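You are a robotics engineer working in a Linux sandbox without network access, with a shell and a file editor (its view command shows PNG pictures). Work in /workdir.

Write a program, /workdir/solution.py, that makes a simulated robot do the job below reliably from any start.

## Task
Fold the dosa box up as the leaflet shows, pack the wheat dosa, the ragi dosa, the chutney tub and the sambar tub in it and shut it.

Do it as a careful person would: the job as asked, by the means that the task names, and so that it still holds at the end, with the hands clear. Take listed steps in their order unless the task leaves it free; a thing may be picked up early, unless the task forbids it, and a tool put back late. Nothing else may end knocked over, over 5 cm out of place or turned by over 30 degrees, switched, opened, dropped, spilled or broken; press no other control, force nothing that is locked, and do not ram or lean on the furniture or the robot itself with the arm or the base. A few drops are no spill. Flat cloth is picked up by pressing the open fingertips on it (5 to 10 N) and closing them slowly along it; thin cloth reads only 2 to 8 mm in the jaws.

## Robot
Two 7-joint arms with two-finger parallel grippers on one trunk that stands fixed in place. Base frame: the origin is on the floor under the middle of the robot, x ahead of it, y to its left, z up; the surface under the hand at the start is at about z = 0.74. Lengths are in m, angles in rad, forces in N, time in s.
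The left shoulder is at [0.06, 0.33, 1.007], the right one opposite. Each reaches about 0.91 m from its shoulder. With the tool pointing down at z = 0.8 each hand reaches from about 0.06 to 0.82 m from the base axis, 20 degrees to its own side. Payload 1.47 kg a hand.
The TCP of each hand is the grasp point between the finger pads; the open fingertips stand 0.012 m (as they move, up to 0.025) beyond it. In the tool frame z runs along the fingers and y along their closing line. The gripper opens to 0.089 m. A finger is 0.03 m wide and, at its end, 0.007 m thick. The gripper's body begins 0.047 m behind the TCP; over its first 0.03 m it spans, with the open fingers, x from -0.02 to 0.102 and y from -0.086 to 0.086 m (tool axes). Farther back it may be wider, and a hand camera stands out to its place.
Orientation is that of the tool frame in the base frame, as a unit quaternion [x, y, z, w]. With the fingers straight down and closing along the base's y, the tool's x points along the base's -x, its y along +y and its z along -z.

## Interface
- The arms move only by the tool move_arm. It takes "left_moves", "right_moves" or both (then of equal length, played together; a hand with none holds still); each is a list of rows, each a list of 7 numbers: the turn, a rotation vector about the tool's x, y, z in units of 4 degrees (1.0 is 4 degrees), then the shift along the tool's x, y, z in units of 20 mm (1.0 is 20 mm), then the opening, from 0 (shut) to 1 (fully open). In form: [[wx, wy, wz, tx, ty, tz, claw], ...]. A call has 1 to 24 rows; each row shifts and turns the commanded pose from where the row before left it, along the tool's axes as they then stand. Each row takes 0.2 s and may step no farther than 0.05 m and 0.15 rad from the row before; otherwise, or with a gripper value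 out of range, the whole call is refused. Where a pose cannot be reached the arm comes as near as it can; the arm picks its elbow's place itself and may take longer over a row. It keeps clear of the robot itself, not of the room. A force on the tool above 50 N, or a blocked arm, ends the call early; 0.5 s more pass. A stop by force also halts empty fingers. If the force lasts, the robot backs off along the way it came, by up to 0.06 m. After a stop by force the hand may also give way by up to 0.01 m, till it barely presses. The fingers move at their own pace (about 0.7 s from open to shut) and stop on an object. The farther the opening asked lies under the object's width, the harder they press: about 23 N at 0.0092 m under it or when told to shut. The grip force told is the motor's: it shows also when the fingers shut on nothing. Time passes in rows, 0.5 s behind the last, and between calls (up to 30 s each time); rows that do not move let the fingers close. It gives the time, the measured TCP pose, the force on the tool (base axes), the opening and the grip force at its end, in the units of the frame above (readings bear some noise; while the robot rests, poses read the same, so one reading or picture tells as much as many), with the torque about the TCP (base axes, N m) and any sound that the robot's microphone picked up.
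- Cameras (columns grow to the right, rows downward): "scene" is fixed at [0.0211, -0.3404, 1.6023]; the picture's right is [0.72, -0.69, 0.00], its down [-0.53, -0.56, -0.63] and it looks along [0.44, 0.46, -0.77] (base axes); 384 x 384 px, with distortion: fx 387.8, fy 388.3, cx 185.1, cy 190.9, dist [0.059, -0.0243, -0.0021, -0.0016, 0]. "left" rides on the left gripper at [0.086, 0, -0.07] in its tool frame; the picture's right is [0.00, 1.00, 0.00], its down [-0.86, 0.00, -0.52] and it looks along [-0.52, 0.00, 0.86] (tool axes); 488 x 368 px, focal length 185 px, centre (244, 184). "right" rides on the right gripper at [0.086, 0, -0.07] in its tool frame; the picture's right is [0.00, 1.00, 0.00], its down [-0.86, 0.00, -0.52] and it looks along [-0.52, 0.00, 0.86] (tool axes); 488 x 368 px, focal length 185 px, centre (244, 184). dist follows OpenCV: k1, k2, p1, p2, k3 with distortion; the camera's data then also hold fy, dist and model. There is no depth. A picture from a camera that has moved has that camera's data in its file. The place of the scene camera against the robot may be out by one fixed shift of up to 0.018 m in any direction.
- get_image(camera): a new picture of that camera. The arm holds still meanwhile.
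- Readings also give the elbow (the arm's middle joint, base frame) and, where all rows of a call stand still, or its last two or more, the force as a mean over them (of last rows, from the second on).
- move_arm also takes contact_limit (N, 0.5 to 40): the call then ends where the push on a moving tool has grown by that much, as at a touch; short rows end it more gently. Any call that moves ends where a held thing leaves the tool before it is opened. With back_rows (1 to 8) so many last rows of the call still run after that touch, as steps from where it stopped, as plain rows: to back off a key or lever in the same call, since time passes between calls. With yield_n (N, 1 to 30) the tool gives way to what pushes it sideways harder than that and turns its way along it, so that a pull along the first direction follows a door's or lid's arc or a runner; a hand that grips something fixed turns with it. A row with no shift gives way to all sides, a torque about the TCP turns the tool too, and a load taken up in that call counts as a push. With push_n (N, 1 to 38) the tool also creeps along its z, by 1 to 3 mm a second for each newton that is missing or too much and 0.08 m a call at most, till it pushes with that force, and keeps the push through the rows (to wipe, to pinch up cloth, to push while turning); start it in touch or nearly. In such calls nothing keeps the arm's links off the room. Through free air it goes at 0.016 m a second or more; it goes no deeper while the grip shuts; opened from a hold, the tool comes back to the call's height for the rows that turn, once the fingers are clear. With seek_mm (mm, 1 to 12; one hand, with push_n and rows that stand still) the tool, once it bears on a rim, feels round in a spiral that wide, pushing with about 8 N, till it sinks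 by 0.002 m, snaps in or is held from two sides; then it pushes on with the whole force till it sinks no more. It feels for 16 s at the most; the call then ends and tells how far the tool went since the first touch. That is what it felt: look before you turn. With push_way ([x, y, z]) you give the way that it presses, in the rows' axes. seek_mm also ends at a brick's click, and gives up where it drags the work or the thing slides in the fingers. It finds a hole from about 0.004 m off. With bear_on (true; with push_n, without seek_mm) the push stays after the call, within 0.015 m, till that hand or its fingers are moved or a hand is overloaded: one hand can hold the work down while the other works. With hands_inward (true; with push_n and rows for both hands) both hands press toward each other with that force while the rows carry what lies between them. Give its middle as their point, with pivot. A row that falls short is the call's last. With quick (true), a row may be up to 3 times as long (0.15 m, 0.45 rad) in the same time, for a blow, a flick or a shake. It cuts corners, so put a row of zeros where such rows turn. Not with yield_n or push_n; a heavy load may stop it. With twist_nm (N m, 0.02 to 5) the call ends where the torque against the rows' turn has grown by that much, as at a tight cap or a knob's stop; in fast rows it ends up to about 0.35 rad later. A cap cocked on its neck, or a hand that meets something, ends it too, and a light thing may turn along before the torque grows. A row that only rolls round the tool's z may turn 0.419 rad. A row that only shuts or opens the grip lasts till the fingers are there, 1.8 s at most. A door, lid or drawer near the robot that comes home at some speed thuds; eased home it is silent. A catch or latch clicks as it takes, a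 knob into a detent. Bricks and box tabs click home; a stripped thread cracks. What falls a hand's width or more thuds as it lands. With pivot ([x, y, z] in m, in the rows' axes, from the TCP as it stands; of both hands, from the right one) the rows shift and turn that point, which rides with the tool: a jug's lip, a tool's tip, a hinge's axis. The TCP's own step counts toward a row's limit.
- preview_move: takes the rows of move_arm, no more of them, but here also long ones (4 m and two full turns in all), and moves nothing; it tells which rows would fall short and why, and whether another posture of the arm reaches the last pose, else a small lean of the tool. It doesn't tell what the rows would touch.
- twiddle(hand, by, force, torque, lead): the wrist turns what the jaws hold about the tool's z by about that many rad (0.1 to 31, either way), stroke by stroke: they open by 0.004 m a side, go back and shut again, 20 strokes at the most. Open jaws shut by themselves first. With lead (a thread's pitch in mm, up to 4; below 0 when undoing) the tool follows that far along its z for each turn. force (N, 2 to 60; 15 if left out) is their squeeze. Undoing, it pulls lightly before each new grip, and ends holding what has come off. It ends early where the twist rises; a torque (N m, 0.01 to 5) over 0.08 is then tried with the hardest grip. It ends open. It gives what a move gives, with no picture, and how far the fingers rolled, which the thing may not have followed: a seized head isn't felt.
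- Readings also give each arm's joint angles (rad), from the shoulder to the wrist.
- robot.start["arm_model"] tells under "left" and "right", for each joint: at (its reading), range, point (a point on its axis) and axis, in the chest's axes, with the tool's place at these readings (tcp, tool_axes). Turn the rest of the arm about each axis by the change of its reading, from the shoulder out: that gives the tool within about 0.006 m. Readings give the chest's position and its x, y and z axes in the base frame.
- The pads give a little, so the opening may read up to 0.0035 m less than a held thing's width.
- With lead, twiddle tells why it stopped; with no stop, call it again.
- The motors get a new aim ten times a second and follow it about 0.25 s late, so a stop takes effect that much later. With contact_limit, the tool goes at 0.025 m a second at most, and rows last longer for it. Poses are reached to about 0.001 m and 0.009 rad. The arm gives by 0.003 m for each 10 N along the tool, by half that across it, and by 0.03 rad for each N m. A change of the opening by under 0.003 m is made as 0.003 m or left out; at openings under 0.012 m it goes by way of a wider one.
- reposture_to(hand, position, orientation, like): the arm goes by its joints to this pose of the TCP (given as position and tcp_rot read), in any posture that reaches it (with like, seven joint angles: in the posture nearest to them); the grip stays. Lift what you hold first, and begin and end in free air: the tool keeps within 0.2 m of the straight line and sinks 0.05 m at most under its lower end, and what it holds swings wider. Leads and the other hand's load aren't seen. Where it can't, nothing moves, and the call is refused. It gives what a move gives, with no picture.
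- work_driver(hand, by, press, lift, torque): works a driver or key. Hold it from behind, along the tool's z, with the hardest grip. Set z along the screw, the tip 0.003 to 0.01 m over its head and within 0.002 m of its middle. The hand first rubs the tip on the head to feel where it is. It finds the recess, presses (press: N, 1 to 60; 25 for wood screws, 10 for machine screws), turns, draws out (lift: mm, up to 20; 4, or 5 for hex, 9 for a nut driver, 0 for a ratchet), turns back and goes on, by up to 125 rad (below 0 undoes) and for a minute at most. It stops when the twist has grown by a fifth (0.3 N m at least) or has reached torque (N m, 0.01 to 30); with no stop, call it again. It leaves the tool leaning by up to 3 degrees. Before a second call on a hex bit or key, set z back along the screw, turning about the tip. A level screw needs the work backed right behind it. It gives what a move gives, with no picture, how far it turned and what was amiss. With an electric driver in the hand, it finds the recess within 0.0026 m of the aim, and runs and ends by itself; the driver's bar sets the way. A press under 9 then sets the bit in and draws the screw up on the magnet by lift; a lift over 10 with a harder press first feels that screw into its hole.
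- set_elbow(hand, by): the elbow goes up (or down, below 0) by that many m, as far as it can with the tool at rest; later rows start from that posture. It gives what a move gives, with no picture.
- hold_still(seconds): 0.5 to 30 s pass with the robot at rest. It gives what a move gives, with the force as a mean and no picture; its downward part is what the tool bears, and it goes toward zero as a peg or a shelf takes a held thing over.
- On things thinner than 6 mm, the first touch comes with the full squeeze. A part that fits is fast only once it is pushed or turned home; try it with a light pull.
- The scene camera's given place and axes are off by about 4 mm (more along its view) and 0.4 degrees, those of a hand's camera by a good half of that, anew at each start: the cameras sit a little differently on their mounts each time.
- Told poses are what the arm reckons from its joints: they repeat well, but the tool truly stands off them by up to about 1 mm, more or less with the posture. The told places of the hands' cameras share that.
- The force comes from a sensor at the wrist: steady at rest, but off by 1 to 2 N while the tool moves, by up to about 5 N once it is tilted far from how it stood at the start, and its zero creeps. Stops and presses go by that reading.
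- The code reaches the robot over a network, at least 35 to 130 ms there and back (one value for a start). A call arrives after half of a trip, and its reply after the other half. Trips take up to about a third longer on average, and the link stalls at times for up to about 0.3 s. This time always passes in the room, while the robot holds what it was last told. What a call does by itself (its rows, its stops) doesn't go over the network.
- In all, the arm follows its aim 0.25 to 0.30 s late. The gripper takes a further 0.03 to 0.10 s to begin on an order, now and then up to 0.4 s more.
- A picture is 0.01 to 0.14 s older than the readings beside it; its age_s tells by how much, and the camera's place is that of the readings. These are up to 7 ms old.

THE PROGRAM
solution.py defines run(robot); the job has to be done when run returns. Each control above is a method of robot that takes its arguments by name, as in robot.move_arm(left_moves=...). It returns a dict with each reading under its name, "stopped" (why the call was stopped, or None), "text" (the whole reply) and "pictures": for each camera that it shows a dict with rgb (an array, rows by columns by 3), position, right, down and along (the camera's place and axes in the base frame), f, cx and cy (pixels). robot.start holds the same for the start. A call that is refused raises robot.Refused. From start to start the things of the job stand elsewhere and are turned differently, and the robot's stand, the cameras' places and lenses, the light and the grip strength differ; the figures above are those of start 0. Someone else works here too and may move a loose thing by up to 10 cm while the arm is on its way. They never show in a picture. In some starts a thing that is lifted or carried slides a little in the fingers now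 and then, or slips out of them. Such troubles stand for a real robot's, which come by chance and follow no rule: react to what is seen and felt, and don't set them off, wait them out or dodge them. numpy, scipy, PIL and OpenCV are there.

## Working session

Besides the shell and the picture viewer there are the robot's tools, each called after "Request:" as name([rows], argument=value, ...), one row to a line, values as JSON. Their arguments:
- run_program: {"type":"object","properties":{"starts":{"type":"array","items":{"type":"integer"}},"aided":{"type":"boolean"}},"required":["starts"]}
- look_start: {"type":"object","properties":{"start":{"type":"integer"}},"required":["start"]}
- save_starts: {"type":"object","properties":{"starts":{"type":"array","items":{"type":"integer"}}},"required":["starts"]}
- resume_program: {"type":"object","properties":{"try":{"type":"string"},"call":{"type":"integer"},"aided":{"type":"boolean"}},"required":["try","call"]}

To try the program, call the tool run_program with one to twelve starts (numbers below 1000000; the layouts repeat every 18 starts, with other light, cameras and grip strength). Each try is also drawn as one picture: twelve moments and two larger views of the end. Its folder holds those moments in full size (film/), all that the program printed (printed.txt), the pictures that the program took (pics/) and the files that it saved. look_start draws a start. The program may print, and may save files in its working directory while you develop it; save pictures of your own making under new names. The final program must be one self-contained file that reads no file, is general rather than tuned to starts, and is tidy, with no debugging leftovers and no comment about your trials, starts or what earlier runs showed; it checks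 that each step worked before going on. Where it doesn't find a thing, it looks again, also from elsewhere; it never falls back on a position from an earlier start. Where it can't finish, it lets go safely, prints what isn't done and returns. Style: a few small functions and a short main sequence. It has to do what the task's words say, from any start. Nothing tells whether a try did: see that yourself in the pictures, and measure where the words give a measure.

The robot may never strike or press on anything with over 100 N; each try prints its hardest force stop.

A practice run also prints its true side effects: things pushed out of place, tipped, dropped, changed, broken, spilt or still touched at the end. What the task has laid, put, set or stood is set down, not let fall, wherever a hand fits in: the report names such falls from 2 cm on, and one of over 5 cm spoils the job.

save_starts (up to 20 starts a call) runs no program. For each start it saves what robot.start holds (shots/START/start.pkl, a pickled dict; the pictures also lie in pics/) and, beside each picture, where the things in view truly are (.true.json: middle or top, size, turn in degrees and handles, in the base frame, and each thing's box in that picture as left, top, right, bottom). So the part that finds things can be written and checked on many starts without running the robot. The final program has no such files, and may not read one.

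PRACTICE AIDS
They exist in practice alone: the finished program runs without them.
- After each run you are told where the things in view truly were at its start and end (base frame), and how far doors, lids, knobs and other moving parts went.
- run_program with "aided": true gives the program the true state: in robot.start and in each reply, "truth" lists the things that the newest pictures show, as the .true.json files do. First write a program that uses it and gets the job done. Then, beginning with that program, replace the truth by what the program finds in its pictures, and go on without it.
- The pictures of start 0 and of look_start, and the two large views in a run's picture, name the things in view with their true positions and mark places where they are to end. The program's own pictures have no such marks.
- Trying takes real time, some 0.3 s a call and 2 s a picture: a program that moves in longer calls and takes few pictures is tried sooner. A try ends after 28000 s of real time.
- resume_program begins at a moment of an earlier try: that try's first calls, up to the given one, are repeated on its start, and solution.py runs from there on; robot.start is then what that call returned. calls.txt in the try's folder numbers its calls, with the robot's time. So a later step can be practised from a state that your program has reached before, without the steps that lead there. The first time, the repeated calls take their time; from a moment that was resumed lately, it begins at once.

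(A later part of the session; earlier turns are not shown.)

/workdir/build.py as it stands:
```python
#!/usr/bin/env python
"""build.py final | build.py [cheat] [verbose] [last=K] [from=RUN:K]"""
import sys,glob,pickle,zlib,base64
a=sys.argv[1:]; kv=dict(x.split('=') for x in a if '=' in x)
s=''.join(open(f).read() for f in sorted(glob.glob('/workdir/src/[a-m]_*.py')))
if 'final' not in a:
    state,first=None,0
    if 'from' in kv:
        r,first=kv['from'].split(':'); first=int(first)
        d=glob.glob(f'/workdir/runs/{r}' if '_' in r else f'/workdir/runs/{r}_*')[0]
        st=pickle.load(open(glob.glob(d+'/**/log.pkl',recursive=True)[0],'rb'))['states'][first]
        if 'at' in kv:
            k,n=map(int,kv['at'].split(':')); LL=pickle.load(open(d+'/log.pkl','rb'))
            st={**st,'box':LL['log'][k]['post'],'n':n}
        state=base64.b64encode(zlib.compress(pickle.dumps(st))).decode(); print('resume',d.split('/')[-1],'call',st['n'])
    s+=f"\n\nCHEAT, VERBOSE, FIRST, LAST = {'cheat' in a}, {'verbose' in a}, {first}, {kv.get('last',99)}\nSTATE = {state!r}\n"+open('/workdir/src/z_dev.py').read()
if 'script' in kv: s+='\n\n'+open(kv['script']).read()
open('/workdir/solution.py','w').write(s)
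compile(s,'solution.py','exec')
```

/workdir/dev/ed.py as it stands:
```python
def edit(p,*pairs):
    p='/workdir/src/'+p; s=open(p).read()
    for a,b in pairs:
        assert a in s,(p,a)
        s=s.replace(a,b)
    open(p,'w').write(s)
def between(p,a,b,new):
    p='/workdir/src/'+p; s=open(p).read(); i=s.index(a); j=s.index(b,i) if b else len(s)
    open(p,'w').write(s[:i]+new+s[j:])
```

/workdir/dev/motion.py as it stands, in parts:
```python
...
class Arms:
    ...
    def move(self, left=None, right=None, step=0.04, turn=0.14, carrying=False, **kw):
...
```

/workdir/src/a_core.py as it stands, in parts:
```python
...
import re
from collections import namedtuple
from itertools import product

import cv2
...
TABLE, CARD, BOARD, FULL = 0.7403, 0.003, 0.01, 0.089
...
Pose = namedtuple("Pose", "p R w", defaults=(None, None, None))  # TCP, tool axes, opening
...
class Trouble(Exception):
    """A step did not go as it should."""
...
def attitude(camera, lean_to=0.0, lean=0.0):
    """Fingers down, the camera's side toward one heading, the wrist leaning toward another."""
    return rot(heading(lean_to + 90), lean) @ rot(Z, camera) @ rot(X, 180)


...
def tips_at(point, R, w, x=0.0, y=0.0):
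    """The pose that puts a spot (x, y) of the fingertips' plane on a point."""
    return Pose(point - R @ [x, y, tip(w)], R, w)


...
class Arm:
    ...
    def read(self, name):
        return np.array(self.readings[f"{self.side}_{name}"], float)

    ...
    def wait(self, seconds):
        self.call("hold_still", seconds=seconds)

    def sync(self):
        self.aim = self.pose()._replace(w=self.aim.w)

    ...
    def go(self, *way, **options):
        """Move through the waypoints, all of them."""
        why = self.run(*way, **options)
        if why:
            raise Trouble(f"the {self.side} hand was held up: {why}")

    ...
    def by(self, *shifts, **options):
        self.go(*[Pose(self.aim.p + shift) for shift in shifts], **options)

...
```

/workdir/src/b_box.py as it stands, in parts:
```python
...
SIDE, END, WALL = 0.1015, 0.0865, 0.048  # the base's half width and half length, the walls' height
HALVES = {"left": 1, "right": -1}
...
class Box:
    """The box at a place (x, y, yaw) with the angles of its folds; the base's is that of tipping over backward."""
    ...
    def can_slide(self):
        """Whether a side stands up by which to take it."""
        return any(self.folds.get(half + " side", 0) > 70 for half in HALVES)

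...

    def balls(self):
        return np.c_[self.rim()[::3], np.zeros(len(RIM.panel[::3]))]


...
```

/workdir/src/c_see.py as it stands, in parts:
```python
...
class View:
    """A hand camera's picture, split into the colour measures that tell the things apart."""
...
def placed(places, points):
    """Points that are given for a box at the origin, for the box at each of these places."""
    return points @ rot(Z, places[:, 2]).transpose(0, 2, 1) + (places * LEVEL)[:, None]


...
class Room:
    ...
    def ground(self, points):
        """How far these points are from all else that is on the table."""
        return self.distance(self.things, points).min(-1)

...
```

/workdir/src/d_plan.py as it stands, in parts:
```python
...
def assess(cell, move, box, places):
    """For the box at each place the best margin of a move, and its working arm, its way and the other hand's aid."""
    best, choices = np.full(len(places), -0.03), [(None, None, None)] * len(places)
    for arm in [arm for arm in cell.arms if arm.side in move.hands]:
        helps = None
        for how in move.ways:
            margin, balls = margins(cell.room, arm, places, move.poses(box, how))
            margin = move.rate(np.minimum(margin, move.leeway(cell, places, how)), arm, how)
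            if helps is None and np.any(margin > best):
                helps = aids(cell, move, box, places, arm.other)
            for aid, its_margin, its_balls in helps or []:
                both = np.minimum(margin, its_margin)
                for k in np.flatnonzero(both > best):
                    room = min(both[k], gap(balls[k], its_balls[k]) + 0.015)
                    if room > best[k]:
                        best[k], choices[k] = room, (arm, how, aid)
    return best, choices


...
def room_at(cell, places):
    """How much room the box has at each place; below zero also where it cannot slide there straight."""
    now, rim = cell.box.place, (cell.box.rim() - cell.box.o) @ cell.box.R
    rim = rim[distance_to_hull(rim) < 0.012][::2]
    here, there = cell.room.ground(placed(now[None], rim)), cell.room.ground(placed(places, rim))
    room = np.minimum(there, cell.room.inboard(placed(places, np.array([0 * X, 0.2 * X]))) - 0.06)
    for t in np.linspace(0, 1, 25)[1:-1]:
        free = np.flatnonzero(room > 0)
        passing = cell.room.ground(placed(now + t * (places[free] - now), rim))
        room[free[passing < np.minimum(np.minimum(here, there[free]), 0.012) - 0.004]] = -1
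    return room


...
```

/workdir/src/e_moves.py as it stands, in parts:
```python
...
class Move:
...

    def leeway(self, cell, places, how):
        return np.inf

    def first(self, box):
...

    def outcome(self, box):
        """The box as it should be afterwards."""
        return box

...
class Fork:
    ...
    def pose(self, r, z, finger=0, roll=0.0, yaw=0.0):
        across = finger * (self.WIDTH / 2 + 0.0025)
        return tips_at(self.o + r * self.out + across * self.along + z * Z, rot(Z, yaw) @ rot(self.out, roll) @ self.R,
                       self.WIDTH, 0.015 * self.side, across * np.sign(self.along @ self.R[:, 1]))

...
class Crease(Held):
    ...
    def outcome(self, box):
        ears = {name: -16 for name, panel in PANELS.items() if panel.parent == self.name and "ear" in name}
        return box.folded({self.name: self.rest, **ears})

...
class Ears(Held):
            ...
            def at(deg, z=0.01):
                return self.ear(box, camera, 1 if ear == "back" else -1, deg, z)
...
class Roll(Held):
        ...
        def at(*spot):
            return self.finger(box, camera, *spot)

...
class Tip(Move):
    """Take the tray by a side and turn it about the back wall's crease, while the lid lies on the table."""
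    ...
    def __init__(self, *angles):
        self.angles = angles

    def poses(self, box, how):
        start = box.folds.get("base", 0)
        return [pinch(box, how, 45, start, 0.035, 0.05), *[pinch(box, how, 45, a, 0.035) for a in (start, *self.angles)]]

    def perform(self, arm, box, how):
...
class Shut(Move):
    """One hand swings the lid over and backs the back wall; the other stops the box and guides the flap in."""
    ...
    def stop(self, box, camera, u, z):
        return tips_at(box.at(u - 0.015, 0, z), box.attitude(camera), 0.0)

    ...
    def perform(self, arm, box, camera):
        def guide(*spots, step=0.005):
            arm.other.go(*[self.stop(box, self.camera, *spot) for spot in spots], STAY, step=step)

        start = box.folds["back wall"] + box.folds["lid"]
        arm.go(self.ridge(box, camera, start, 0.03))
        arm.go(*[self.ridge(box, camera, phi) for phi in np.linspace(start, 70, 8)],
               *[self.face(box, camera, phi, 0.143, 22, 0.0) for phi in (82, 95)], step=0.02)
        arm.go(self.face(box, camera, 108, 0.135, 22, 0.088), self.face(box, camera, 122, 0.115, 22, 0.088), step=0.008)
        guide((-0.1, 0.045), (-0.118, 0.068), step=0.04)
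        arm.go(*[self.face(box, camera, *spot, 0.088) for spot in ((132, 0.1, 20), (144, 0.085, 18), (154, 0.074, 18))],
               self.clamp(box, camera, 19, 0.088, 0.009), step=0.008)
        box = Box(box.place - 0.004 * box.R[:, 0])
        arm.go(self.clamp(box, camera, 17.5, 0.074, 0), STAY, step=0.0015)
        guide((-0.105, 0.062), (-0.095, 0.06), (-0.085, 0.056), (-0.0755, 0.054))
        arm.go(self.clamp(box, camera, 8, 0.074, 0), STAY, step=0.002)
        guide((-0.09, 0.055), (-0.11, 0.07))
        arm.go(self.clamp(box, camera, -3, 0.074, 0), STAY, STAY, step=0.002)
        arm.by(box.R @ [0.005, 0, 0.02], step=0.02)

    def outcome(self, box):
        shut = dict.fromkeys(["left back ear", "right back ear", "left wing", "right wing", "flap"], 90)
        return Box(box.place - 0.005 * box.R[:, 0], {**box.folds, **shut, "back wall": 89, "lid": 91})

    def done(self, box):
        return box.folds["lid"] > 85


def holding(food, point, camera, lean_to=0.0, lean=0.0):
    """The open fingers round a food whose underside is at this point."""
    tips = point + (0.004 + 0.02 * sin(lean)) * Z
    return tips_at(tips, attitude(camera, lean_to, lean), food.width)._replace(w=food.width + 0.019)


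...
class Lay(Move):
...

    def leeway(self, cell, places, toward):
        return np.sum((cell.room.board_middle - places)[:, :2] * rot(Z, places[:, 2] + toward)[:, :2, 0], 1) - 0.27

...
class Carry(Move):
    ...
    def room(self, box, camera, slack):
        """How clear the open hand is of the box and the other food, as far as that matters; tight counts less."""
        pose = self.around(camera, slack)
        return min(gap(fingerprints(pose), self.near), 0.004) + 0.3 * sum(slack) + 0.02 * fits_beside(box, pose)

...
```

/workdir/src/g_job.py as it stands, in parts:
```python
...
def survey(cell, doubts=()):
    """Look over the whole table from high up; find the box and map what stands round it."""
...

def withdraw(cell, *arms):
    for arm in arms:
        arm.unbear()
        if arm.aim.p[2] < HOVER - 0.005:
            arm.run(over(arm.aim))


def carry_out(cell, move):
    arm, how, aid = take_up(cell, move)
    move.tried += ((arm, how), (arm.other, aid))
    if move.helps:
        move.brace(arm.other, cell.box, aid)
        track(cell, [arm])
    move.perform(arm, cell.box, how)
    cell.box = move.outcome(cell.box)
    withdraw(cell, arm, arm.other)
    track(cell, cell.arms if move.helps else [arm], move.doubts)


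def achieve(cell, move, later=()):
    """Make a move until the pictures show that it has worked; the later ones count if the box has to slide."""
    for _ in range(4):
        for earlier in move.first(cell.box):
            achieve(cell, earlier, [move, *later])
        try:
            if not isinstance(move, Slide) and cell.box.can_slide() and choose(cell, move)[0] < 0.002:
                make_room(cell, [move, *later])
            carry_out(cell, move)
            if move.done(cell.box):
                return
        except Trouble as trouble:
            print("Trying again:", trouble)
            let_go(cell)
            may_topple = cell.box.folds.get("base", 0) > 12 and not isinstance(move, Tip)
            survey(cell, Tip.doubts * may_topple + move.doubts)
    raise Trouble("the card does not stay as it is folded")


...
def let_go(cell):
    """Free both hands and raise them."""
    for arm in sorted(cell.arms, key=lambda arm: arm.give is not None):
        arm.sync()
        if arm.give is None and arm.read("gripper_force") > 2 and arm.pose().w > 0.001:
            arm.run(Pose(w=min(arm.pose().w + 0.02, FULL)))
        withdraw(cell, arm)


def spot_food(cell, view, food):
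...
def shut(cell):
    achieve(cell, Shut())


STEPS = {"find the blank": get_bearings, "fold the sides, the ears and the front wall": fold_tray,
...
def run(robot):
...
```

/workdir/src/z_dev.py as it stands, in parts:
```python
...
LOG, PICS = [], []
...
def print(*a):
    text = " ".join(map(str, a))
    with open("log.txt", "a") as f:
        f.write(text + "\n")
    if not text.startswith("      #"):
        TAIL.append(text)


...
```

```bash
cd /workdir && cat > /tmp/e.py <<'EOF'
exec(open('/workdir/dev/ed.py').read())
edit('g_job.py',
("survey(cell, Tip.doubts * may_topple + move.doubts)","survey(cell, Tip.doubts + move.doubts if may_topple else move.doubts)"))
edit('d_plan.py',
("move.leeway(cell, places, how)","move.leeway(cell.room, box, places, how)"),
('''    """How much room the box has at each place; below zero also where it cannot slide there straight."""
    now, rim = cell.box.place, (cell.box.rim() - cell.box.o) @ cell.box.R
''','''    """How much room the box has at each place, also with its tray let down; below zero if it cannot slide there."""
    now, box = cell.box.place, Box(folds=cell.box.folds)
    rim = np.r_[box.rim(), box.front_edge()]
'''))
edit('b_box.py',
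('''    def balls(self):
        return np.c_[self.rim()''','''    def front_edge(self):
        """Points along the base's front crease, as it lies on the table."""
        return np.array([self.at(-END, v, 0) for v in np.linspace(-SIDE, SIDE, 31)])

    def balls(self):
        return np.c_[self.rim()'''))
edit('e_moves.py',
('''    def leeway(self, cell, places, how):
        return np.inf
''','''    def leeway(self, room, box, places, how):
        """Any further margin that the move needs, for the box at each place."""
        return np.inf
'''),
('''    def leeway(self, cell, places, toward):
        return np.sum((cell.room.board_middle - places)''','''    def leeway(self, room, box, places, toward):
        return np.sum((room.board_middle - places)'''),
('''        self.angles = angles

''','''        self.angles = angles

    def leeway(self, room, box, places, how):
        return room.ground(placed(places, box.front_edge())) + 0.004

'''),
('''        arm.by(box.R @ [0.005, 0, 0.02], step=0.02)
''','''        arm.by(box.R @ [0.005, 0, 0.02], step=0.02)
        arm.by(box.R @ [0.07, 0, 0.07])
        self.press_home(arm.other, box)

    def press_home(self, arm, box):
        """Press the lid's front edge down till the flap is all the way in."""
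        arm.go(self.stop(box, self.camera, -0.04, 0.07), self.stop(box, self.camera, -0.04, 0.058))
        arm.run(self.stop(box, self.camera, -0.04, 0.04), step=0.003, contact_limit=5)
        arm.wait(3)
'''))
EOF
python3 /tmp/e.py && cat > dev/s1.py <<'EOF'
def script(cell):
    shut(cell)
    arm = cell.arms[0]
    for t in (2, 10, 30):
        arm.wait(t)
        View(arm)
        T = PICS[-1]["truth"]
        builtins.print(t, {k: T[k].get("now") for k in ("back wall", "lid", "flap") if k in T}, [T[k]["centre"] for k in ("lid", "flap") if k in T])
    global FIRST
    FIRST = 9
EOF
./build.py from=059_start188:4 script=dev/s1.py
```

```text
resume 059_start188 call 411
```

```bash
cd /workdir && cat > /tmp/e.py <<'EOF'
exec(open('/workdir/dev/ed.py').read())
between('e_moves.py','''        arm.by(box.R @ [0.07, 0, 0.07])''','''    def outcome(self, box):
        shut =''','\n')
edit('e_moves.py',
('''def holding(food, point''','''class Press(Move):
    """Press the shut lid's front edge down till the flap is all the way in."""

    ways, doubts = [180, 0, 90, -90], Shut.doubts

    def first(self, box):
        return [] if self.done(box) else [Shut()]

    def poses(self, box, camera):
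        return [tips_at(box.at(-0.055, 0, z), box.attitude(camera), 0.0) for z in (0.075, 0.04)]

    def perform(self, arm, box, camera):
        above, below = self.poses(box, camera)
        arm.go(above)
        arm.run(below, step=0.003, contact_limit=5)
        if arm.pose().p[2] > below.p[2] + 0.013:
            raise Trouble("the lid does not go all the way down")
        arm.wait(3)

    def done(self, box):
        return box.folds["lid"] > 85


def holding(food, point'''))
edit('g_job.py',('''    achieve(cell, Shut())
''','''    achieve(cell, Shut())
    achieve(cell, Press())
'''))
EOF
python3 /tmp/e.py && sed -n '/^class Shut/,/^def holding/p' src/e_moves.py | tail -45 && ./build.py from=059_start188:4 script=dev/s1.py
```

```text
               *[self.face(box, camera, phi, 0.143, 22, 0.0) for phi in (82, 95)], step=0.02)
        arm.go(self.face(box, camera, 108, 0.135, 22, 0.088), self.face(box, camera, 122, 0.115, 22, 0.088), step=0.008)
        guide((-0.1, 0.045), (-0.118, 0.068), step=0.04)
        arm.go(*[self.face(box, camera, *spot, 0.088) for spot in ((132, 0.1, 20), (144, 0.085, 18), (154, 0.074, 18))],
               self.clamp(box, camera, 19, 0.088, 0.009), step=0.008)
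        box = Box(box.place - 0.004 * box.R[:, 0])
        arm.go(self.clamp(box, camera, 17.5, 0.074, 0), STAY, step=0.0015)
        guide((-0.105, 0.062), (-0.095, 0.06), (-0.085, 0.056), (-0.0755, 0.054))
        arm.go(self.clamp(box, camera, 8, 0.074, 0), STAY, step=0.002)
        guide((-0.09, 0.055), (-0.11, 0.07))
        arm.go(self.clamp(box, camera, -3, 0.074, 0), STAY, STAY, step=0.002)
        arm.by(box.R @ [0.005, 0, 0.02], step=0.02)

    def outcome(self, box):
        shut = dict.fromkeys(["left back ear", "right back ear", "left wing", "right wing", "flap"], 90)
        return Box(box.place - 0.005 * box.R[:, 0], {**box.folds, **shut, "back wall": 89, "lid": 91})

    def done(self, box):
        return box.folds["lid"] > 85


class Press(Move):
    """Press the shut lid's front edge down till the flap is all the way in."""

    ways, doubts = [180, 0, 90, -90], Shut.doubts

    def first(self, box):
        return [] if self.done(box) else [Shut()]

    def poses(self, box, camera):
        return [tips_at(box.at(-0.055, 0, z), box.attitude(camera), 0.0) for z in (0.075, 0.04)]

    def perform(self, arm, box, camera):
        above, below = self.poses(box, camera)
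        arm.go(above)
        arm.run(below, step=0.003, contact_limit=5)
        if arm.pose().p[2] > below.p[2] + 0.013:
            raise Trouble("the lid does not go all the way down")
        arm.wait(3)

    def done(self, box):
        return box.folds["lid"] > 85


def holding(food, point, camera, lean_to=0.0, lean=0.0):
resume 059_start188 call 411
```

```bash
cd /workdir && cat > /tmp/e.py <<'EOF'
exec(open('/workdir/dev/ed.py').read())
edit('b_box.py',('''        """Whether a side stands up by which to take it."""
        return any(self.folds.get(half + " side", 0) > 70 for half in HALVES)''','''        """Whether a side stands up, clear of the lid, by which to take it."""
        return self.folds.get("lid", 0) < 30 and any(self.folds.get(half + " side", 0) > 70 for half in HALVES)'''))
EOF
python3 /tmp/e.py && ./build.py from=059_start188:4 script=dev/s1.py
```

```text
resume 059_start188 call 411
```

Request:
resume_program(try="059_start188", call=411, aided=true)

```text
start 188: the program ran to its end; ended at 873 s after 36 calls; force stops 0; side effects: none; picture: runs/060_start188/film.png
truly, at the start (base frame, m): dosa box middle [0.388, 0.205, 0.741], turned -97.0 degrees; wheat dosa middle [0.36, -0.097, 0.765], turned -105.0 degrees; dosa box inside top [0.389, 0.204, 0.743], turned -97.0 degrees; ragi dosa middle [0.427, -0.118, 0.765], turned -110.0 degrees; chutney tub middle [0.53, -0.104, 0.767], turned -108.0 degrees; sambar tub middle [0.502, -0.19, 0.767], turned -108.0 degrees; parts board middle [0.449, -0.126, 0.745], turned -108.0 degrees; dosa box back wall middle [0.498, 0.191, 0.741], turned to -0.0 degrees (shut 90.0, open 0.0); dosa box right side middle [0.372, 0.08, 0.741], turned to 0.0 degrees (shut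 90.0, open 0.0); dosa box right back ear middle [0.481, 0.066, 0.741], turned to 0.0 degrees (shut 90.0, open 0.0); dosa box left side middle [0.403, 0.329, 0.741], turned to 0.0 degrees (shut 90.0, open 0.0); dosa box front wall middle [0.278, 0.218, 0.741], turned to -0.0 degrees (shut 90.0, open 0.0); dosa box left back ear middle [0.513, 0.315, 0.741], turned to 0.0 degrees (shut 90.0, open 0.0); dosa box wall top middle [0.251, 0.222, 0.741], turned to -0.0 degrees (shut 90.0, open 0.0); dosa box lid middle [0.602, 0.178, 0.741], turned to 0.0 degrees (shut 90.0, open 0.0); dosa box right front ear middle [0.261, 0.094, 0.741], turned to -0.0 degrees (shut 90.0, open 0.0)
truly, at the end (base frame, m): dosa box inside top [0.35, 0.194, 0.743], turned -68.0 degrees; dosa box wall top middle [0.271, 0.163, 0.79], turned to 89.3 degrees (shut 90.0, open 0.0); dosa box lid middle [0.355, 0.196, 0.786], turned to 94.8 degrees (shut 90.0, open 0.0); dosa box inner wall middle [0.274, 0.164, 0.766], turned to 89.9 degrees (shut 90.0, open 0.0); dosa box front wall middle [0.267, 0.161, 0.766], turned to 89.4 degrees (shut 90.0, open 0.0); dosa box lid flap middle [0.278, 0.166, 0.763], turned to 84.9 degrees (shut 90.0, open 0.0); dosa box left lid wing middle [0.316, 0.286, 0.767], turned to 88.2 degrees (shut 90.0, open 0.0); dosa box left side middle [0.311, 0.288, 0.766], turned to 89.6 degrees (shut 90.0, open 0.0); dosa box right side middle [0.386, 0.099, 0.766], turned to 90.2 degrees (shut 90.0, open 0.0); dosa box back wall middle [0.43, 0.226, 0.766], turned to 87.5 degrees (shut 90.0, open 0.0); dosa box left back ear middle [0.398, 0.294, 0.766], turned to 89.4 degrees (shut 90.0, open 0.0); parts board middle [0.449, -0.126, 0.745], turned -108.0 degrees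; dosa box leaflet middle [0.656, 0.634, 0.873], turned -84.0 degrees
truly, parts that move: dosa box back wall turns from 90 (shut) to 0 (open) degrees: -0 at the start, -0 to 90.5 on the way, 87.5 at the end; dosa box right side turns from 90 (shut) to 0 (open) degrees: 0 at the start, 0 to 147.6 on the way, 90.2 at the end; dosa box right back ear turns from 90 (shut) to 0 (open) degrees: 0 at the start, -31.8 to 146.7 on the way, 89.4 at the end; dosa box left side turns from 90 (shut) to 0 (open) degrees: 0 at the start, 0 to 148.1 on the way, 89.6 at the end; dosa box front wall turns from 90 (shut) to 0 (open) degrees: -0 at the start, -0 to 90.6 on the way, 89.4 at the end; dosa box left back ear turns from 90 (shut) to 0 (open) degrees: 0 at the start, -34.5 to 148 on the way, 89.4 at the end; dosa box wall top turns from 90 (shut) to 0 (open) degrees: -0 at the start, -0 to 97.6 on the way, 89.3 at the end; dosa box lid turns from 90 (shut) to 0 (open) degrees: 0 at the start, -1 to 94.8 on the way, 94.8 at the end
2 {'lid': 94.8, 'flap': 84.9} [[0.355, 0.196, 0.786], [0.278, 0.166, 0.763]]
10 {'lid': 94.8, 'flap': 84.9} [[0.355, 0.196, 0.786], [0.278, 0.166, 0.763]]
30 {'lid': 94.8, 'flap': 84.9} [[0.355, 0.196, 0.786], [0.278, 0.166, 0.763]]
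== finished (#447 t872) mounts [array([ 2.5, -0.4,  0.4, -2.6, -2.8, -1.6]), array([ 1.7, -0. , -4.7,  4. ,  1.9, -0.8])]
```

```bash
cd /workdir && sed -n '/> Press/,$p' runs/060_start188/log.txt | cut -c1-170 | head -12; cat > /tmp/e.py <<'EOF'
exec(open('/workdir/dev/ed.py').read())
edit('e_moves.py',("Press the shut lid's front edge down till the flap is all the way in.","Press the shut lid down at its front till it is flush with the walls."),
("for z in (0.075, 0.04)]","for z in (0.075, 0.0495)]"),
("""contact_limit=5)
        if arm.pose().p[2] > below.p[2] + 0.013:""","""contact_limit=8)
        if arm.pose().p[2] > below.p[2] + 0.004:"""),
("""go all the way down")
        arm.wait(3)""","""go all the way down")
        arm.wait(2)"""))
EOF
python3 /tmp/e.py; OMP_NUM_THREADS=1 timeout 560 python3 dev/plan_test.py 059_start181 059_start199 059_start194 059_start188 059_start187 059_start210
```

```text
 > Press : right 180 aid None  (#436)
      #437 r [-54.5   1.1 100.2] [ 1.4 -0.5  0.2] w 0.0 g 20.7 o [ 0.  1. -0.]
      #438 r [-55.    0.8  70. ] [ 1.2 -0.9  0.8] w 0.0 g 22.2 o [-0.  1.  0.]
      #440 r [-55.2   0.2 159.9] [ 1.2 -0.7  0.2] w 0.0 g 20.5 o [-0.  1.  0.]
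  #441 t823 track[4] (0.347 0.195 21.6) err [-0.   1.6 -0.4] TIP 0 fw 90/89 wt 90/89 iw 90/90 bw 86 l 96/95 f 90/85 ls 90/90 lfe 90/90 lbe 90 lw 90 rs 90/90 rfe 90/90 rbe
== finished (#447 t872) mounts [array([ 2.5, -0.4,  0.4, -2.6, -2.8, -1.6]), array([ 1.7, -0. , -4.7,  4. ,  1.9, -0.8])]
059_start199 [ 0.57  0.18 98.07] front 0.42
   right side 9l [0.49 0.02 20; 30 8s] left side 13l Ears 17l Ears 13r [0.64 0.08 32; 30 2s] front wall 15r Roll 19r [0.49 -0.01 23; 30 3s] Tip 14l left wing 12l [0.50 0.20 -34; 30 2s] right wing 20r [0.50 0.27 -61; 30 2s] flap 19r Tip 30l [0.50 0.14 -10; 30 2s] whe 2(4:247,(0.0095, 0.0095)) rag 30(4:72,(0.0095, 0.0095)) chu 30(19:30,(0.0095, 0.0095)) sam 30(19:0,(0.0095, 0.0095)) [0.50 0.17 -58; 30 0s] Shut 30r
059_start181 [ 0.57  0.18 98.03] front 0.42
   right side 10l [0.49 0.01 20; 30 8s] left side 12l Ears 18l Ears 11r [0.53 0.11 71; 30 2s] front wall 15r Roll 24r [0.49 -0.01 23; 30 3s] Tip 14l left wing 13l [0.50 0.20 -34; 30 2s] right wing 19r [0.50 0.27 -61; 30 2s] flap 19r Tip 30l [0.50 0.14 -10; 30 2s] whe 2(4:67,(0.0095, 0.0095)) rag 30(4:72,(0.0095, 0.0095)) chu 30(19:30,(0.0095, 0.0095)) sam 30(19:0,(0.0095, 0.0095)) [0.50 0.17 -58; 30 0s] Shut 30r
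059_start194 [0.44 0.01 4.54] front 0.22
   left side 30l [0.49 0.02 -31; 30 18s] right side 23r Ears 16l Ears 29r front wall 19l Roll 24l [0.39 0.09 -31; 30 3s] Tip 30r left wing 30l right wing 19r flap 16r Tip 30r [0.41 0.12 -43; 30 1s] whe 30(4:86,(0.0095, 0.0095)) rag 30(4:91,(0.0095, 0.0095)) chu 23(19:90,(0.0095, 0.0095)) sam 30(19:60,(0.0095, 0.0095)) Shut 21r
059_start188 [ 0.39  0.2  -7.22] front 0.22
   left side 27l [0.49 0.18 -34; 30 17s] right side 18r Ears 16l Ears 27r front wall 15l Roll 19l [0.43 0.32 -61; 28 5s] Tip 29l left wing 26l right wing 18r flap 30r Tip 29l [0.34 0.20 23; 28 2s] whe 30(3:128,(0.0095, 0.0095)) rag 30(3:133,(0.0095, 0.0095)) chu 30(19:30,(0.0095, 0.0095)) sam 30(19:30,(0.0095, 0.0095)) Shut 15l
059_start187 [  0.48   0.21 -31.66] front 0.32
   left side 30l [0.54 0.19 -35; 30 9s] right side 22r Ears 20l Ears 16r front wall 18l Roll 19l [0.40 0.38 -59; 30 4s] Tip 30l left wing 22l right wing 27r flap 22r Tip 30l [0.40 0.21 -17; 30 3s] whe -0(3:-32,(0.0095, 0.0095)) rag 30(3:153,(0.0095, 0.0095)) chu 30(19:0,(0.0095, 0.0095)) sam 30(19:0,(0.0095, 0.0095)) [0.40 0.26 -47; 30 0s] Shut 16r
059_start210 [ 0.47  0.2  -2.67] front 0.28
   left side 30l [0.50 0.21 -30; 30 14s] right side 19r Ears 16l Ears 28r front wall 16l Roll 19l [0.47 0.35 -66; 30 5s] Tip 30l left wing 18l right wing 30r flap 20r Tip 30l [0.37 0.17 18; 29 2s] whe 30(3:173,(0.0095, 0.0095)) rag 30(3:178,(0.0095, 0.0095)) chu 30(19:30,(0.0095, 0.0095)) sam 30(19:30,(0.0095, 0.0095)) Shut 15l
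```

```bash
cd /workdir && cat > /tmp/e.py <<'EOF'
exec(open('/workdir/dev/ed.py').read())
edit('a_core.py',("from collections import namedtuple\n","from collections import namedtuple\nfrom contextlib import suppress\n"))
edit('g_job.py',('''        arm.sync()
        if arm.give is None and arm.read("gripper_force") > 2 and arm.pose().w > 0.001:
            arm.run(Pose(w=min(arm.pose().w + 0.02, FULL)))
        withdraw(cell, arm)
''','''        arm.sync()
        with suppress(Trouble):
            if arm.give is None and arm.read("gripper_force") > 2 and arm.pose().w > 0.001:
                arm.run(Pose(w=min(arm.pose().w + 0.02, FULL)))
            withdraw(arm)
'''),
("def withdraw(cell, *arms):","def withdraw(*arms):"),("withdraw(cell, arm, arm.other)","withdraw(arm, arm.other)"),("withdraw(cell, arm)","withdraw(arm)"),
('''        except Trouble as trouble:
            print(f"Stopped''','''        except Exception as trouble:
            print(f"Stopped'''))
EOF
python3 /tmp/e.py && ./build.py && grep -n "withdraw" solution.py
```

```text
1513:def withdraw(*arms):
1528:    withdraw(arm, arm.other)
1576:            withdraw(arm)
1652:    withdraw(arm)
```

Request:
run_program(starts=[221,222,225,226,229,231,232,233,235,253,181,234], aided=true)

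```text
start 221: the program ran to its end; ended at 839 s after 450 calls; force stops 0; side effects: none; picture: runs/061_start221/film.png
truly, at the start (base frame, m): dosa box middle [0.544, 0.163, 0.741], turned -84.0 degrees; wheat dosa middle [0.429, -0.054, 0.765], turned -171.0 degrees; dosa box inside top [0.545, 0.163, 0.743], turned -84.0 degrees; ragi dosa middle [0.436, -0.124, 0.765], turned -176.0 degrees; chutney tub middle [0.489, -0.213, 0.767], turned -174.0 degrees; sambar tub middle [0.4, -0.221, 0.767], turned -174.0 degrees; parts board middle [0.438, -0.147, 0.745], turned -174.0 degrees; dosa box front wall middle [0.433, 0.151, 0.741], turned to -0.0 degrees (shut 90.0, open 0.0); dosa box wall top middle [0.406, 0.149, 0.741], turned to -0.0 degrees (shut 90.0, open 0.0); dosa box inner wall middle [0.38, 0.146, 0.741], turned to -0.0 degrees (shut 90.0, open 0.0); dosa box right front ear middle [0.445, 0.026, 0.741], turned to -0.0 degrees (shut 90.0, open 0.0); dosa box right side middle [0.557, 0.038, 0.741], turned to 0.0 degrees (shut 90.0, open 0.0); dosa box left front ear middle [0.419, 0.276, 0.741], turned to -0.0 degrees (shut 90.0, open 0.0); dosa box left side middle [0.531, 0.288, 0.741], turned to 0.0 degrees (shut 90.0, open 0.0); dosa box back wall middle [0.654, 0.174, 0.741], turned to -0.0 degrees (shut 90.0, open 0.0); dosa box right back ear middle [0.666, 0.049, 0.741], turned to 0.0 degrees (shut 90.0, open 0.0)
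truly, at the end (base frame, m): dosa box wall top middle [0.301, 0.167, 0.79], turned to 89.2 degrees (shut 90.0, open 0.0); dosa box lid middle [0.383, 0.204, 0.788], turned to 93.2 degrees (shut 90.0, open 0.0); dosa box lid flap middle [0.308, 0.17, 0.767], turned to 86.6 degrees (shut 90.0, open 0.0); dosa box inner wall middle [0.304, 0.168, 0.766], turned to 89.9 degrees (shut 90.0, open 0.0); dosa box front wall middle [0.298, 0.165, 0.766], turned to 89.4 degrees (shut 90.0, open 0.0); dosa box left lid wing middle [0.341, 0.292, 0.769], turned to 88.8 degrees (shut 90.0, open 0.0); dosa box left side middle [0.335, 0.294, 0.766], turned to 90.1 degrees (shut 90.0, open 0.0); dosa box right side middle [0.419, 0.109, 0.766], turned to 89.8 degrees (shut 90.0, open 0.0); dosa box back wall middle [0.457, 0.237, 0.766], turned to 87.9 degrees (shut 90.0, open 0.0); parts board middle [0.438, -0.147, 0.745], turned -174.0 degrees
truly, parts that move: dosa box front wall turns from 90 (shut) to 0 (open) degrees: -0 at the start, -0 to 90.6 on the way, 89.4 at the end; dosa box wall top turns from 90 (shut) to 0 (open) degrees: -0 at the start, -0 to 97.4 on the way, 89.2 at the end; dosa box inner wall turns from 90 (shut) to 0 (open) degrees: -0 at the start, -0 to 109.3 on the way, 89.9 at the end; dosa box right front ear turns from 90 (shut) to 0 (open) degrees: -0 at the start, -30.8 to 146.5 on the way, 89.6 at the end; dosa box right side turns from 90 (shut) to 0 (open) degrees: 0 at the start, 0 to 147.4 on the way, 89.8 at the end; dosa box left front ear turns from 90 (shut) to 0 (open) degrees: -0 at the start, -33.8 to 147.1 on the way, 89.6 at the end; dosa box left side turns from 90 (shut) to 0 (open) degrees: 0 at the start, 0 to 148.1 on the way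, 90.1 at the end; dosa box back wall turns from 90 (shut) to 0 (open) degrees: -0 at the start, -0 to 90.5 on the way, 87.9 at the end
== finished (#450 t838) mounts [array([ 1.5,  1.1, -3.2,  3. ,  3.9,  1.5]), array([ 1.4,  0. , -3. , -0.9,  2.7,  1.4])]

start 222: the program ran to its end; ended at 863 s after 464 calls; force stops 0; side effects: none; picture: runs/061_start222/film.png
truly, at the start (base frame, m): dosa box middle [0.507, 0.193, 0.741], turned -118.0 degrees; wheat dosa middle [0.641, -0.094, 0.765], turned 145.0 degrees; dosa box inside top [0.509, 0.192, 0.743], turned -118.0 degrees; ragi dosa middle [0.599, -0.15, 0.765], turned 140.0 degrees; chutney tub middle [0.577, -0.252, 0.767], turned 142.0 degrees; sambar tub middle [0.506, -0.197, 0.767], turned 142.0 degrees; dosa box front wall middle [0.409, 0.245, 0.741], turned to -0.0 degrees (shut 90.0, open 0.0); dosa box wall top middle [0.385, 0.258, 0.741], turned to -0.0 degrees (shut 90.0, open 0.0); parts board middle [0.584, -0.169, 0.745], turned 142.0 degrees; dosa box right side middle [0.448, 0.082, 0.741], turned to 0.0 degrees (shut 90.0, open 0.0); dosa box right front ear middle [0.349, 0.135, 0.741], turned to -0.0 degrees (shut 90.0, open 0.0); dosa box inner wall middle [0.361, 0.271, 0.741], turned to -0.0 degrees (shut 90.0, open 0.0); dosa box back wall middle [0.605, 0.141, 0.741], turned to -0.0 degrees (shut 90.0, open 0.0); dosa box left side middle [0.566, 0.304, 0.741], turned to 0.0 degrees (shut 90.0, open 0.0); dosa box left front ear middle [0.467, 0.356, 0.741], turned to -0.0 degrees (shut 90.0, open 0.0); dosa box right back ear middle [0.545, 0.03, 0.741], turned to 0.0 degrees (shut 90.0, open 0.0)
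truly, at the end (base frame, m): dosa box inside top [0.357, 0.235, 0.743], turned -61.0 degrees; dosa box wall top middle [0.283, 0.193, 0.79], turned to 89.2 degrees (shut 90.0, open 0.0); dosa box lid middle [0.36, 0.237, 0.787], turned to 91.7 degrees (shut 90.0, open 0.0); dosa box lid flap middle [0.289, 0.197, 0.766], turned to 88.5 degrees (shut 90.0, open 0.0); dosa box inner wall middle [0.286, 0.195, 0.766], turned to 89.9 degrees (shut 90.0, open 0.0); dosa box front wall middle [0.28, 0.191, 0.766], turned to 89.4 degrees (shut 90.0, open 0.0); dosa box right front ear middle [0.319, 0.13, 0.766], turned to 89.6 degrees (shut 90.0, open 0.0); dosa box right lid wing middle [0.406, 0.15, 0.769], turned to 87.8 degrees (shut 90.0, open 0.0); dosa box left lid wing middle [0.31, 0.32, 0.769], turned to 88.7 degrees (shut 90.0, open 0.0); dosa box right side middle [0.406, 0.145, 0.766], turned to 89.3 degrees (shut 90.0, open 0.0); dosa box left side middle [0.306, 0.322, 0.766], turned to 90.1 degrees (shut 90.0, open 0.0); dosa box back wall middle [0.431, 0.277, 0.766], turned to 89.8 degrees (shut 90.0, open 0.0); dosa box leaflet middle [0.711, 0.621, 0.873], turned -90.0 degrees
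truly, parts that move: dosa box front wall turns from 90 (shut) to 0 (open) degrees: -0 at the start, -0 to 90.6 on the way, 89.4 at the end; dosa box wall top turns from 90 (shut) to 0 (open) degrees: -0 at the start, -0 to 97.6 on the way, 89.2 at the end; dosa box right side turns from 90 (shut) to 0 (open) degrees: 0 at the start, 0 to 147.5 on the way, 89.3 at the end; dosa box right front ear turns from 90 (shut) to 0 (open) degrees: -0 at the start, -31.3 to 144.2 on the way, 89.6 at the end; dosa box inner wall turns from 90 (shut) to 0 (open) degrees: -0 at the start, -0 to 109.3 on the way, 89.9 at the end; dosa box back wall turns from 90 (shut) to 0 (open) degrees: -0 at the start, -0.3 to 90.5 on the way, 89.8 at the end; dosa box left side turns from 90 (shut) to 0 (open) degrees: 0 at the start, 0 to 146.6 on the way, 90.1 at the end; dosa box left front ear turns from 90 (shut) to 0 (open) degrees: -0 at the start, -27.9 to 150.1 on the way, 89.6 at the end
Trying again: stopped in row 16 (right hand): the held thing left the tool; the commanded 
== finished (#464 t863) mounts [array([-0.3,  0.6,  1.6, -0.2, -0.7, -1.4]), array([ 1. , -0.2, -2.4,  0.1, -4.3, -3.7])]

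start 225: the program ran to its end; ended at 847 s after 454 calls; force stops 1, the hardest at 50 N; side effects: none; picture: runs/061_start225/film.png
truly, at the start (base frame, m): dosa box middle [0.432, 0.204, 0.741], turned -92.0 degrees; wheat dosa middle [0.488, -0.228, 0.765], turned 17.0 degrees; dosa box inside top [0.434, 0.203, 0.743], turned -92.0 degrees; ragi dosa middle [0.472, -0.16, 0.765], turned 12.0 degrees; chutney tub middle [0.406, -0.08, 0.767], turned 14.0 degrees; sambar tub middle [0.493, -0.058, 0.767], turned 14.0 degrees; dosa box front wall middle [0.321, 0.207, 0.741], turned to -0.0 degrees (shut 90.0, open 0.0); dosa box right side middle [0.428, 0.078, 0.741], turned to 0.0 degrees (shut 90.0, open 0.0); dosa box back wall middle [0.543, 0.2, 0.741], turned to -0.0 degrees (shut 90.0, open 0.0); dosa box wall top middle [0.294, 0.208, 0.741], turned to -0.0 degrees (shut 90.0, open 0.0); dosa box left side middle [0.436, 0.329, 0.741], turned to 0.0 degrees (shut 90.0, open 0.0); dosa box inner wall middle [0.267, 0.209, 0.741], turned to -0.0 degrees (shut 90.0, open 0.0); dosa box right front ear middle [0.315, 0.082, 0.741], turned to -0.0 degrees (shut 90.0, open 0.0); dosa box left front ear middle [0.324, 0.333, 0.741], turned to -0.0 degrees (shut 90.0, open 0.0); dosa box right back ear middle [0.538, 0.074, 0.741], turned to 0.0 degrees (shut 90.0, open 0.0); dosa box left back ear middle [0.546, 0.325, 0.741], turned to 0.0 degrees (shut 90.0, open 0.0)
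truly, at the end (base frame, m): dosa box wall top middle [0.286, 0.161, 0.79], turned to 89.4 degrees (shut 90.0, open 0.0); dosa box lid middle [0.367, 0.196, 0.786], turned to 92.2 degrees (shut 90.0, open 0.0); dosa box inner wall middle [0.289, 0.163, 0.766], turned to 89.8 degrees (shut 90.0, open 0.0); dosa box front wall middle [0.283, 0.16, 0.766], turned to 89.4 degrees (shut 90.0, open 0.0); dosa box lid flap middle [0.293, 0.164, 0.764], turned to 87.9 degrees (shut 90.0, open 0.0); dosa box left lid wing middle [0.327, 0.284, 0.768], turned to 89.5 degrees (shut 90.0, open 0.0); dosa box left side middle [0.323, 0.287, 0.766], turned to 90.2 degrees (shut 90.0, open 0.0); dosa box right side middle [0.403, 0.1, 0.766], turned to 89.4 degrees (shut 90.0, open 0.0); dosa box back wall middle [0.442, 0.228, 0.766], turned to 89.9 degrees (shut 90.0, open 0.0); parts board middle [0.466, -0.137, 0.745], turned 14.0 degrees
truly, parts that move: dosa box front wall turns from 90 (shut) to 0 (open) degrees: -0 at the start, -0 to 90.6 on the way, 89.4 at the end; dosa box right side turns from 90 (shut) to 0 (open) degrees: 0 at the start, 0 to 148.5 on the way, 89.4 at the end; dosa box back wall turns from 90 (shut) to 0 (open) degrees: -0 at the start, -0.4 to 90.5 on the way, 89.9 at the end; dosa box wall top turns from 90 (shut) to 0 (open) degrees: -0 at the start, -0 to 97.9 on the way, 89.4 at the end; dosa box left side turns from 90 (shut) to 0 (open) degrees: 0 at the start, 0 to 147.4 on the way, 90.2 at the end; dosa box inner wall turns from 90 (shut) to 0 (open) degrees: -0 at the start, -0 to 109.6 on the way, 89.8 at the end; dosa box right front ear turns from 90 (shut) to 0 (open) degrees: -0 at the start, -35.6 to 147.5 on the way, 89.6 at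 the end; dosa box left front ear turns from 90 (shut) to 0 (open) degrees: -0 at the start, -30.8 to 151 on the way, 89.6 at the end
Trying again: the arms find no free way
== finished (#454 t847) mounts [array([ 1.5,  0.3, -4. , -1. ,  0.5,  1.3]), array([ 0.2,  4.4, -3.1,  1. , -2. , -2.4])]

start 226: the program ran to its end; ended at 856 s after 473 calls; force stops 0; side effects: none; picture: runs/061_start226/film.png
truly, at the start (base frame, m): dosa box middle [0.431, 0.107, 0.741], turned -102.0 degrees; wheat dosa middle [0.508, -0.381, 0.765], turned 12.0 degrees; dosa box inside top [0.433, 0.106, 0.743], turned -102.0 degrees; ragi dosa middle [0.497, -0.312, 0.765], turned 7.0 degrees; chutney tub middle [0.438, -0.226, 0.767], turned 9.0 degrees; sambar tub middle [0.527, -0.212, 0.767], turned 9.0 degrees; dosa box back wall middle [0.54, 0.085, 0.741], turned to -0.0 degrees (shut 90.0, open 0.0); dosa box left back ear middle [0.565, 0.208, 0.741], turned to 0.0 degrees (shut 90.0, open 0.0); dosa box left side middle [0.457, 0.23, 0.741], turned to 0.0 degrees (shut 90.0, open 0.0); dosa box lid middle [0.643, 0.063, 0.741], turned to 0.0 degrees (shut 90.0, open 0.0); dosa box right back ear middle [0.514, -0.038, 0.741], turned to 0.0 degrees (shut 90.0, open 0.0); dosa box right side middle [0.406, -0.016, 0.741], turned to 0.0 degrees (shut 90.0, open 0.0); dosa box left lid wing middle [0.67, 0.176, 0.741], turned to 0.0 degrees (shut 90.0, open 0.0); dosa box front wall middle [0.323, 0.129, 0.741], turned to -0.0 degrees (shut 90.0, open 0.0); dosa box right lid wing middle [0.623, -0.05, 0.741], turned to 0.0 degrees (shut 90.0, open 0.0); dosa box wall top middle [0.296, 0.134, 0.741], turned to -0.0 degrees (shut 90.0, open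 0.0)
truly, at the end (base frame, m): dosa box wall top middle [0.343, 0.252, 0.79], turned to 89.3 degrees (shut 90.0, open 0.0); dosa box lid middle [0.409, 0.19, 0.789], turned to 93.1 degrees (shut 90.0, open 0.0); dosa box lid flap middle [0.349, 0.247, 0.768], turned to 86.6 degrees (shut 90.0, open 0.0); dosa box inner wall middle [0.346, 0.25, 0.766], turned to 89.8 degrees (shut 90.0, open 0.0); dosa box front wall middle [0.341, 0.255, 0.766], turned to 89.4 degrees (shut 90.0, open 0.0); dosa box left lid wing middle [0.474, 0.263, 0.77], turned to 89.4 degrees (shut 90.0, open 0.0); dosa box right lid wing middle [0.34, 0.121, 0.77], turned to 87.8 degrees (shut 90.0, open 0.0); dosa box left side middle [0.474, 0.269, 0.766], turned to 89.7 degrees (shut 90.0, open 0.0); dosa box right side middle [0.334, 0.121, 0.766], turned to 89.8 degrees (shut 90.0, open 0.0); dosa box back wall middle [0.468, 0.135, 0.766], turned to 87.4 degrees (shut 90.0, open 0.0); dosa box right back ear middle [0.414, 0.084, 0.766], turned to 89.4 degrees (shut 90.0, open 0.0); parts board middle [0.493, -0.289, 0.745], turned 9.0 degrees; dosa box leaflet middle [0.719, 0.483, 0.873], turned -100.0 degrees
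truly, parts that move: dosa box back wall turns from 90 (shut) to 0 (open) degrees: -0 at the start, -0.3 to 90.5 on the way, 87.4 at the end; dosa box left back ear turns from 90 (shut) to 0 (open) degrees: 0 at the start, -36.4 to 140.3 on the way, 89.4 at the end; dosa box left side turns from 90 (shut) to 0 (open) degrees: 0 at the start, 0 to 148.8 on the way, 89.7 at the end; dosa box lid turns from 90 (shut) to 0 (open) degrees: 0 at the start, -1.2 to 93.1 on the way, 93.1 at the end; dosa box right back ear turns from 90 (shut) to 0 (open) degrees: 0 at the start, -37.2 to 151.9 on the way, 89.4 at the end; dosa box right side turns from 90 (shut) to 0 (open) degrees: 0 at the start, 0 to 148.9 on the way, 89.8 at the end; dosa box left lid wing turns from 90 (shut) to 0 (open) degrees: 0 at the start, 0 to 153.3 on the way, 89.4 at the end; dosa box front wall turns from 90 (shut) to 0 (open) degrees: -0 at the start, -0 to 90.6 on the way, 89.4 at the end
== finished (#473 t856) mounts [array([ 2.9, -0.5,  1.1, -3. , -2. , -1.4]), array([ 3.6,  2.7,  0.6, -0.9,  4.1,  2.6])]

start 229: the program ran to its end; ended at 808 s after 441 calls; force stops 0; side effects: none; picture: runs/061_start229/film.png
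truly, at the start (base frame, m): dosa box middle [0.459, 0.157, 0.741], turned -102.0 degrees; wheat dosa middle [0.498, -0.252, 0.765], turned -6.0 degrees; dosa box inside top [0.461, 0.157, 0.743], turned -102.0 degrees; ragi dosa middle [0.509, -0.183, 0.765], turned -11.0 degrees; chutney tub middle [0.48, -0.083, 0.767], turned -9.0 degrees; sambar tub middle [0.569, -0.098, 0.767], turned -9.0 degrees; dosa box right side middle [0.432, 0.034, 0.741], turned to 0.0 degrees (shut 90.0, open 0.0); dosa box front wall middle [0.351, 0.181, 0.741], turned to -0.0 degrees (shut 90.0, open 0.0); dosa box back wall middle [0.568, 0.133, 0.741], turned to -0.0 degrees (shut 90.0, open 0.0); dosa box wall top middle [0.324, 0.187, 0.741], turned to -0.0 degrees (shut 90.0, open 0.0); dosa box right front ear middle [0.323, 0.059, 0.741], turned to -0.0 degrees (shut 90.0, open 0.0); dosa box right back ear middle [0.54, 0.011, 0.741], turned to 0.0 degrees (shut 90.0, open 0.0); dosa box left side middle [0.486, 0.28, 0.741], turned to 0.0 degrees (shut 90.0, open 0.0); dosa box inner wall middle [0.298, 0.193, 0.741], turned to -0.0 degrees (shut 90.0, open 0.0); parts board middle [0.513, -0.159, 0.745], turned -9.0 degrees; dosa box left front ear middle [0.377, 0.304, 0.741], turned to -0.0 degrees (shut 90.0, open 0.0)
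truly, at the end (base frame, m): dosa box wall top middle [0.297, 0.165, 0.79], turned to 89.4 degrees (shut 90.0, open 0.0); dosa box lid middle [0.379, 0.202, 0.787], turned to 94.0 degrees (shut 90.0, open 0.0); dosa box lid flap middle [0.304, 0.169, 0.764], turned to 85.8 degrees (shut 90.0, open 0.0); dosa box front wall middle [0.294, 0.164, 0.766], turned to 89.4 degrees (shut 90.0, open 0.0); dosa box right side middle [0.414, 0.106, 0.766], turned to 89.8 degrees (shut 90.0, open 0.0); dosa box left side middle [0.332, 0.292, 0.766], turned to 89.9 degrees (shut 90.0, open 0.0); dosa box back wall middle [0.453, 0.235, 0.766], turned to 87.9 degrees (shut 90.0, open 0.0); parts board middle [0.513, -0.159, 0.745], turned -9.0 degrees
truly, parts that move: dosa box right side turns from 90 (shut) to 0 (open) degrees: 0 at the start, 0 to 148.6 on the way, 89.8 at the end; dosa box front wall turns from 90 (shut) to 0 (open) degrees: -0 at the start, -0 to 90.6 on the way, 89.4 at the end; dosa box back wall turns from 90 (shut) to 0 (open) degrees: -0 at the start, -0.2 to 90.5 on the way, 87.9 at the end; dosa box wall top turns from 90 (shut) to 0 (open) degrees: -0 at the start, -0 to 97.6 on the way, 89.4 at the end; dosa box right front ear turns from 90 (shut) to 0 (open) degrees: -0 at the start, -36.5 to 145.8 on the way, 89.6 at the end; dosa box right back ear turns from 90 (shut) to 0 (open) degrees: 0 at the start, -36.5 to 151.4 on the way, 89.4 at the end; dosa box left side turns from 90 (shut) to 0 (open) degrees: 0 at the start, 0 to 148.3 on the way, 89.9 at the end; dosa box inner wall turns from 90 (shut) to 0 (open) degrees: -0 at the start, -0 to 109.9 on the way, 89.8 at the end
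== finished (#441 t808) mounts [array([ 0.6,  2. , -3.1, -4.5, -0.3, -3.1]), array([ 1.5,  0.1, -4.3, -1.6,  4.7, -5.5])]

start 231: the program ran to its end; ended at 807 s after 446 calls; force stops 0; side effects: none; picture: runs/061_start231/film.png
truly, at the start (base frame, m): dosa box middle [0.492, 0.16, 0.741], turned -100.0 degrees; wheat dosa middle [0.535, -0.178, 0.765], turned 93.0 degrees; dosa box inside top [0.493, 0.16, 0.743], turned -100.0 degrees; ragi dosa middle [0.465, -0.178, 0.765], turned 88.0 degrees; chutney tub middle [0.371, -0.223, 0.767], turned 90.0 degrees; sambar tub middle [0.371, -0.133, 0.767], turned 90.0 degrees; parts board middle [0.441, -0.178, 0.745], turned 90.0 degrees; dosa box front wall middle [0.382, 0.179, 0.741], turned to -0.0 degrees (shut 90.0, open 0.0); dosa box right side middle [0.471, 0.036, 0.741], turned to 0.0 degrees (shut 90.0, open 0.0); dosa box wall top middle [0.355, 0.183, 0.741], turned to -0.0 degrees (shut 90.0, open 0.0); dosa box right front ear middle [0.36, 0.055, 0.741], turned to -0.0 degrees (shut 90.0, open 0.0); dosa box inner wall middle [0.329, 0.188, 0.741], turned to -0.0 degrees (shut 90.0, open 0.0); dosa box back wall middle [0.601, 0.142, 0.741], turned to -0.0 degrees (shut 90.0, open 0.0); dosa box left side middle [0.513, 0.284, 0.741], turned to 0.0 degrees (shut 90.0, open 0.0); dosa box left front ear middle [0.402, 0.303, 0.741], turned to -0.0 degrees (shut 90.0, open 0.0); dosa box right back ear middle [0.58, 0.018, 0.741], turned to 0.0 degrees (shut 90.0, open 0.0)
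truly, at the end (base frame, m): dosa box inside top [0.347, 0.11, 0.743], turned -77.0 degrees; dosa box wall top middle [0.264, 0.09, 0.789], turned to 91.3 degrees (shut 90.0, open 0.0); dosa box lid middle [0.352, 0.111, 0.786], turned to 94.5 degrees (shut 90.0, open 0.0); dosa box inner wall middle [0.267, 0.091, 0.766], turned to 87.8 degrees (shut 90.0, open 0.0); dosa box front wall middle [0.26, 0.09, 0.766], turned to 89.4 degrees (shut 90.0, open 0.0); dosa box lid flap middle [0.272, 0.092, 0.763], turned to 85.2 degrees (shut 90.0, open 0.0); dosa box right lid wing middle [0.372, 0.016, 0.767], turned to 87.8 degrees (shut 90.0, open 0.0); dosa box right side middle [0.368, 0.011, 0.766], turned to 90.0 degrees (shut 90.0, open 0.0); dosa box left side middle [0.321, 0.209, 0.766], turned to 89.6 degrees (shut 90.0, open 0.0); dosa box back wall middle [0.43, 0.13, 0.766], turned to 87.8 degrees (shut 90.0, open 0.0); parts board middle [0.441, -0.178, 0.745], turned 90.0 degrees
truly, parts that move: dosa box front wall turns from 90 (shut) to 0 (open) degrees: -0 at the start, -0 to 90.6 on the way, 89.4 at the end; dosa box right side turns from 90 (shut) to 0 (open) degrees: 0 at the start, 0 to 147.1 on the way, 90 at the end; dosa box wall top turns from 90 (shut) to 0 (open) degrees: -0 at the start, -0 to 98 on the way, 91.3 at the end; dosa box right front ear turns from 90 (shut) to 0 (open) degrees: -0 at the start, -29.4 to 143.8 on the way, 89.6 at the end; dosa box inner wall turns from 90 (shut) to 0 (open) degrees: -0 at the start, -0 to 109.3 on the way, 87.8 at the end; dosa box back wall turns from 90 (shut) to 0 (open) degrees: -0 at the start, -0.3 to 90.5 on the way, 87.8 at the end; dosa box left side turns from 90 (shut) to 0 (open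) degrees: 0 at the start, 0 to 149 on the way, 89.6 at the end; dosa box left front ear turns from 90 (shut) to 0 (open) degrees: -0 at the start, -37.7 to 151.3 on the way, 89.6 at the end
== finished (#446 t807) mounts [array([ 2.2, -0.7, -3.8, -1.3, -0.5, -0.2]), array([ 0.3,  1.9, -1.5, -0.4,  2.2,  4.1])]

start 232: the program ran to its end; ended at 809 s after 447 calls; force stops 1, the hardest at 50 N; side effects: none; picture: runs/061_start232/film.png
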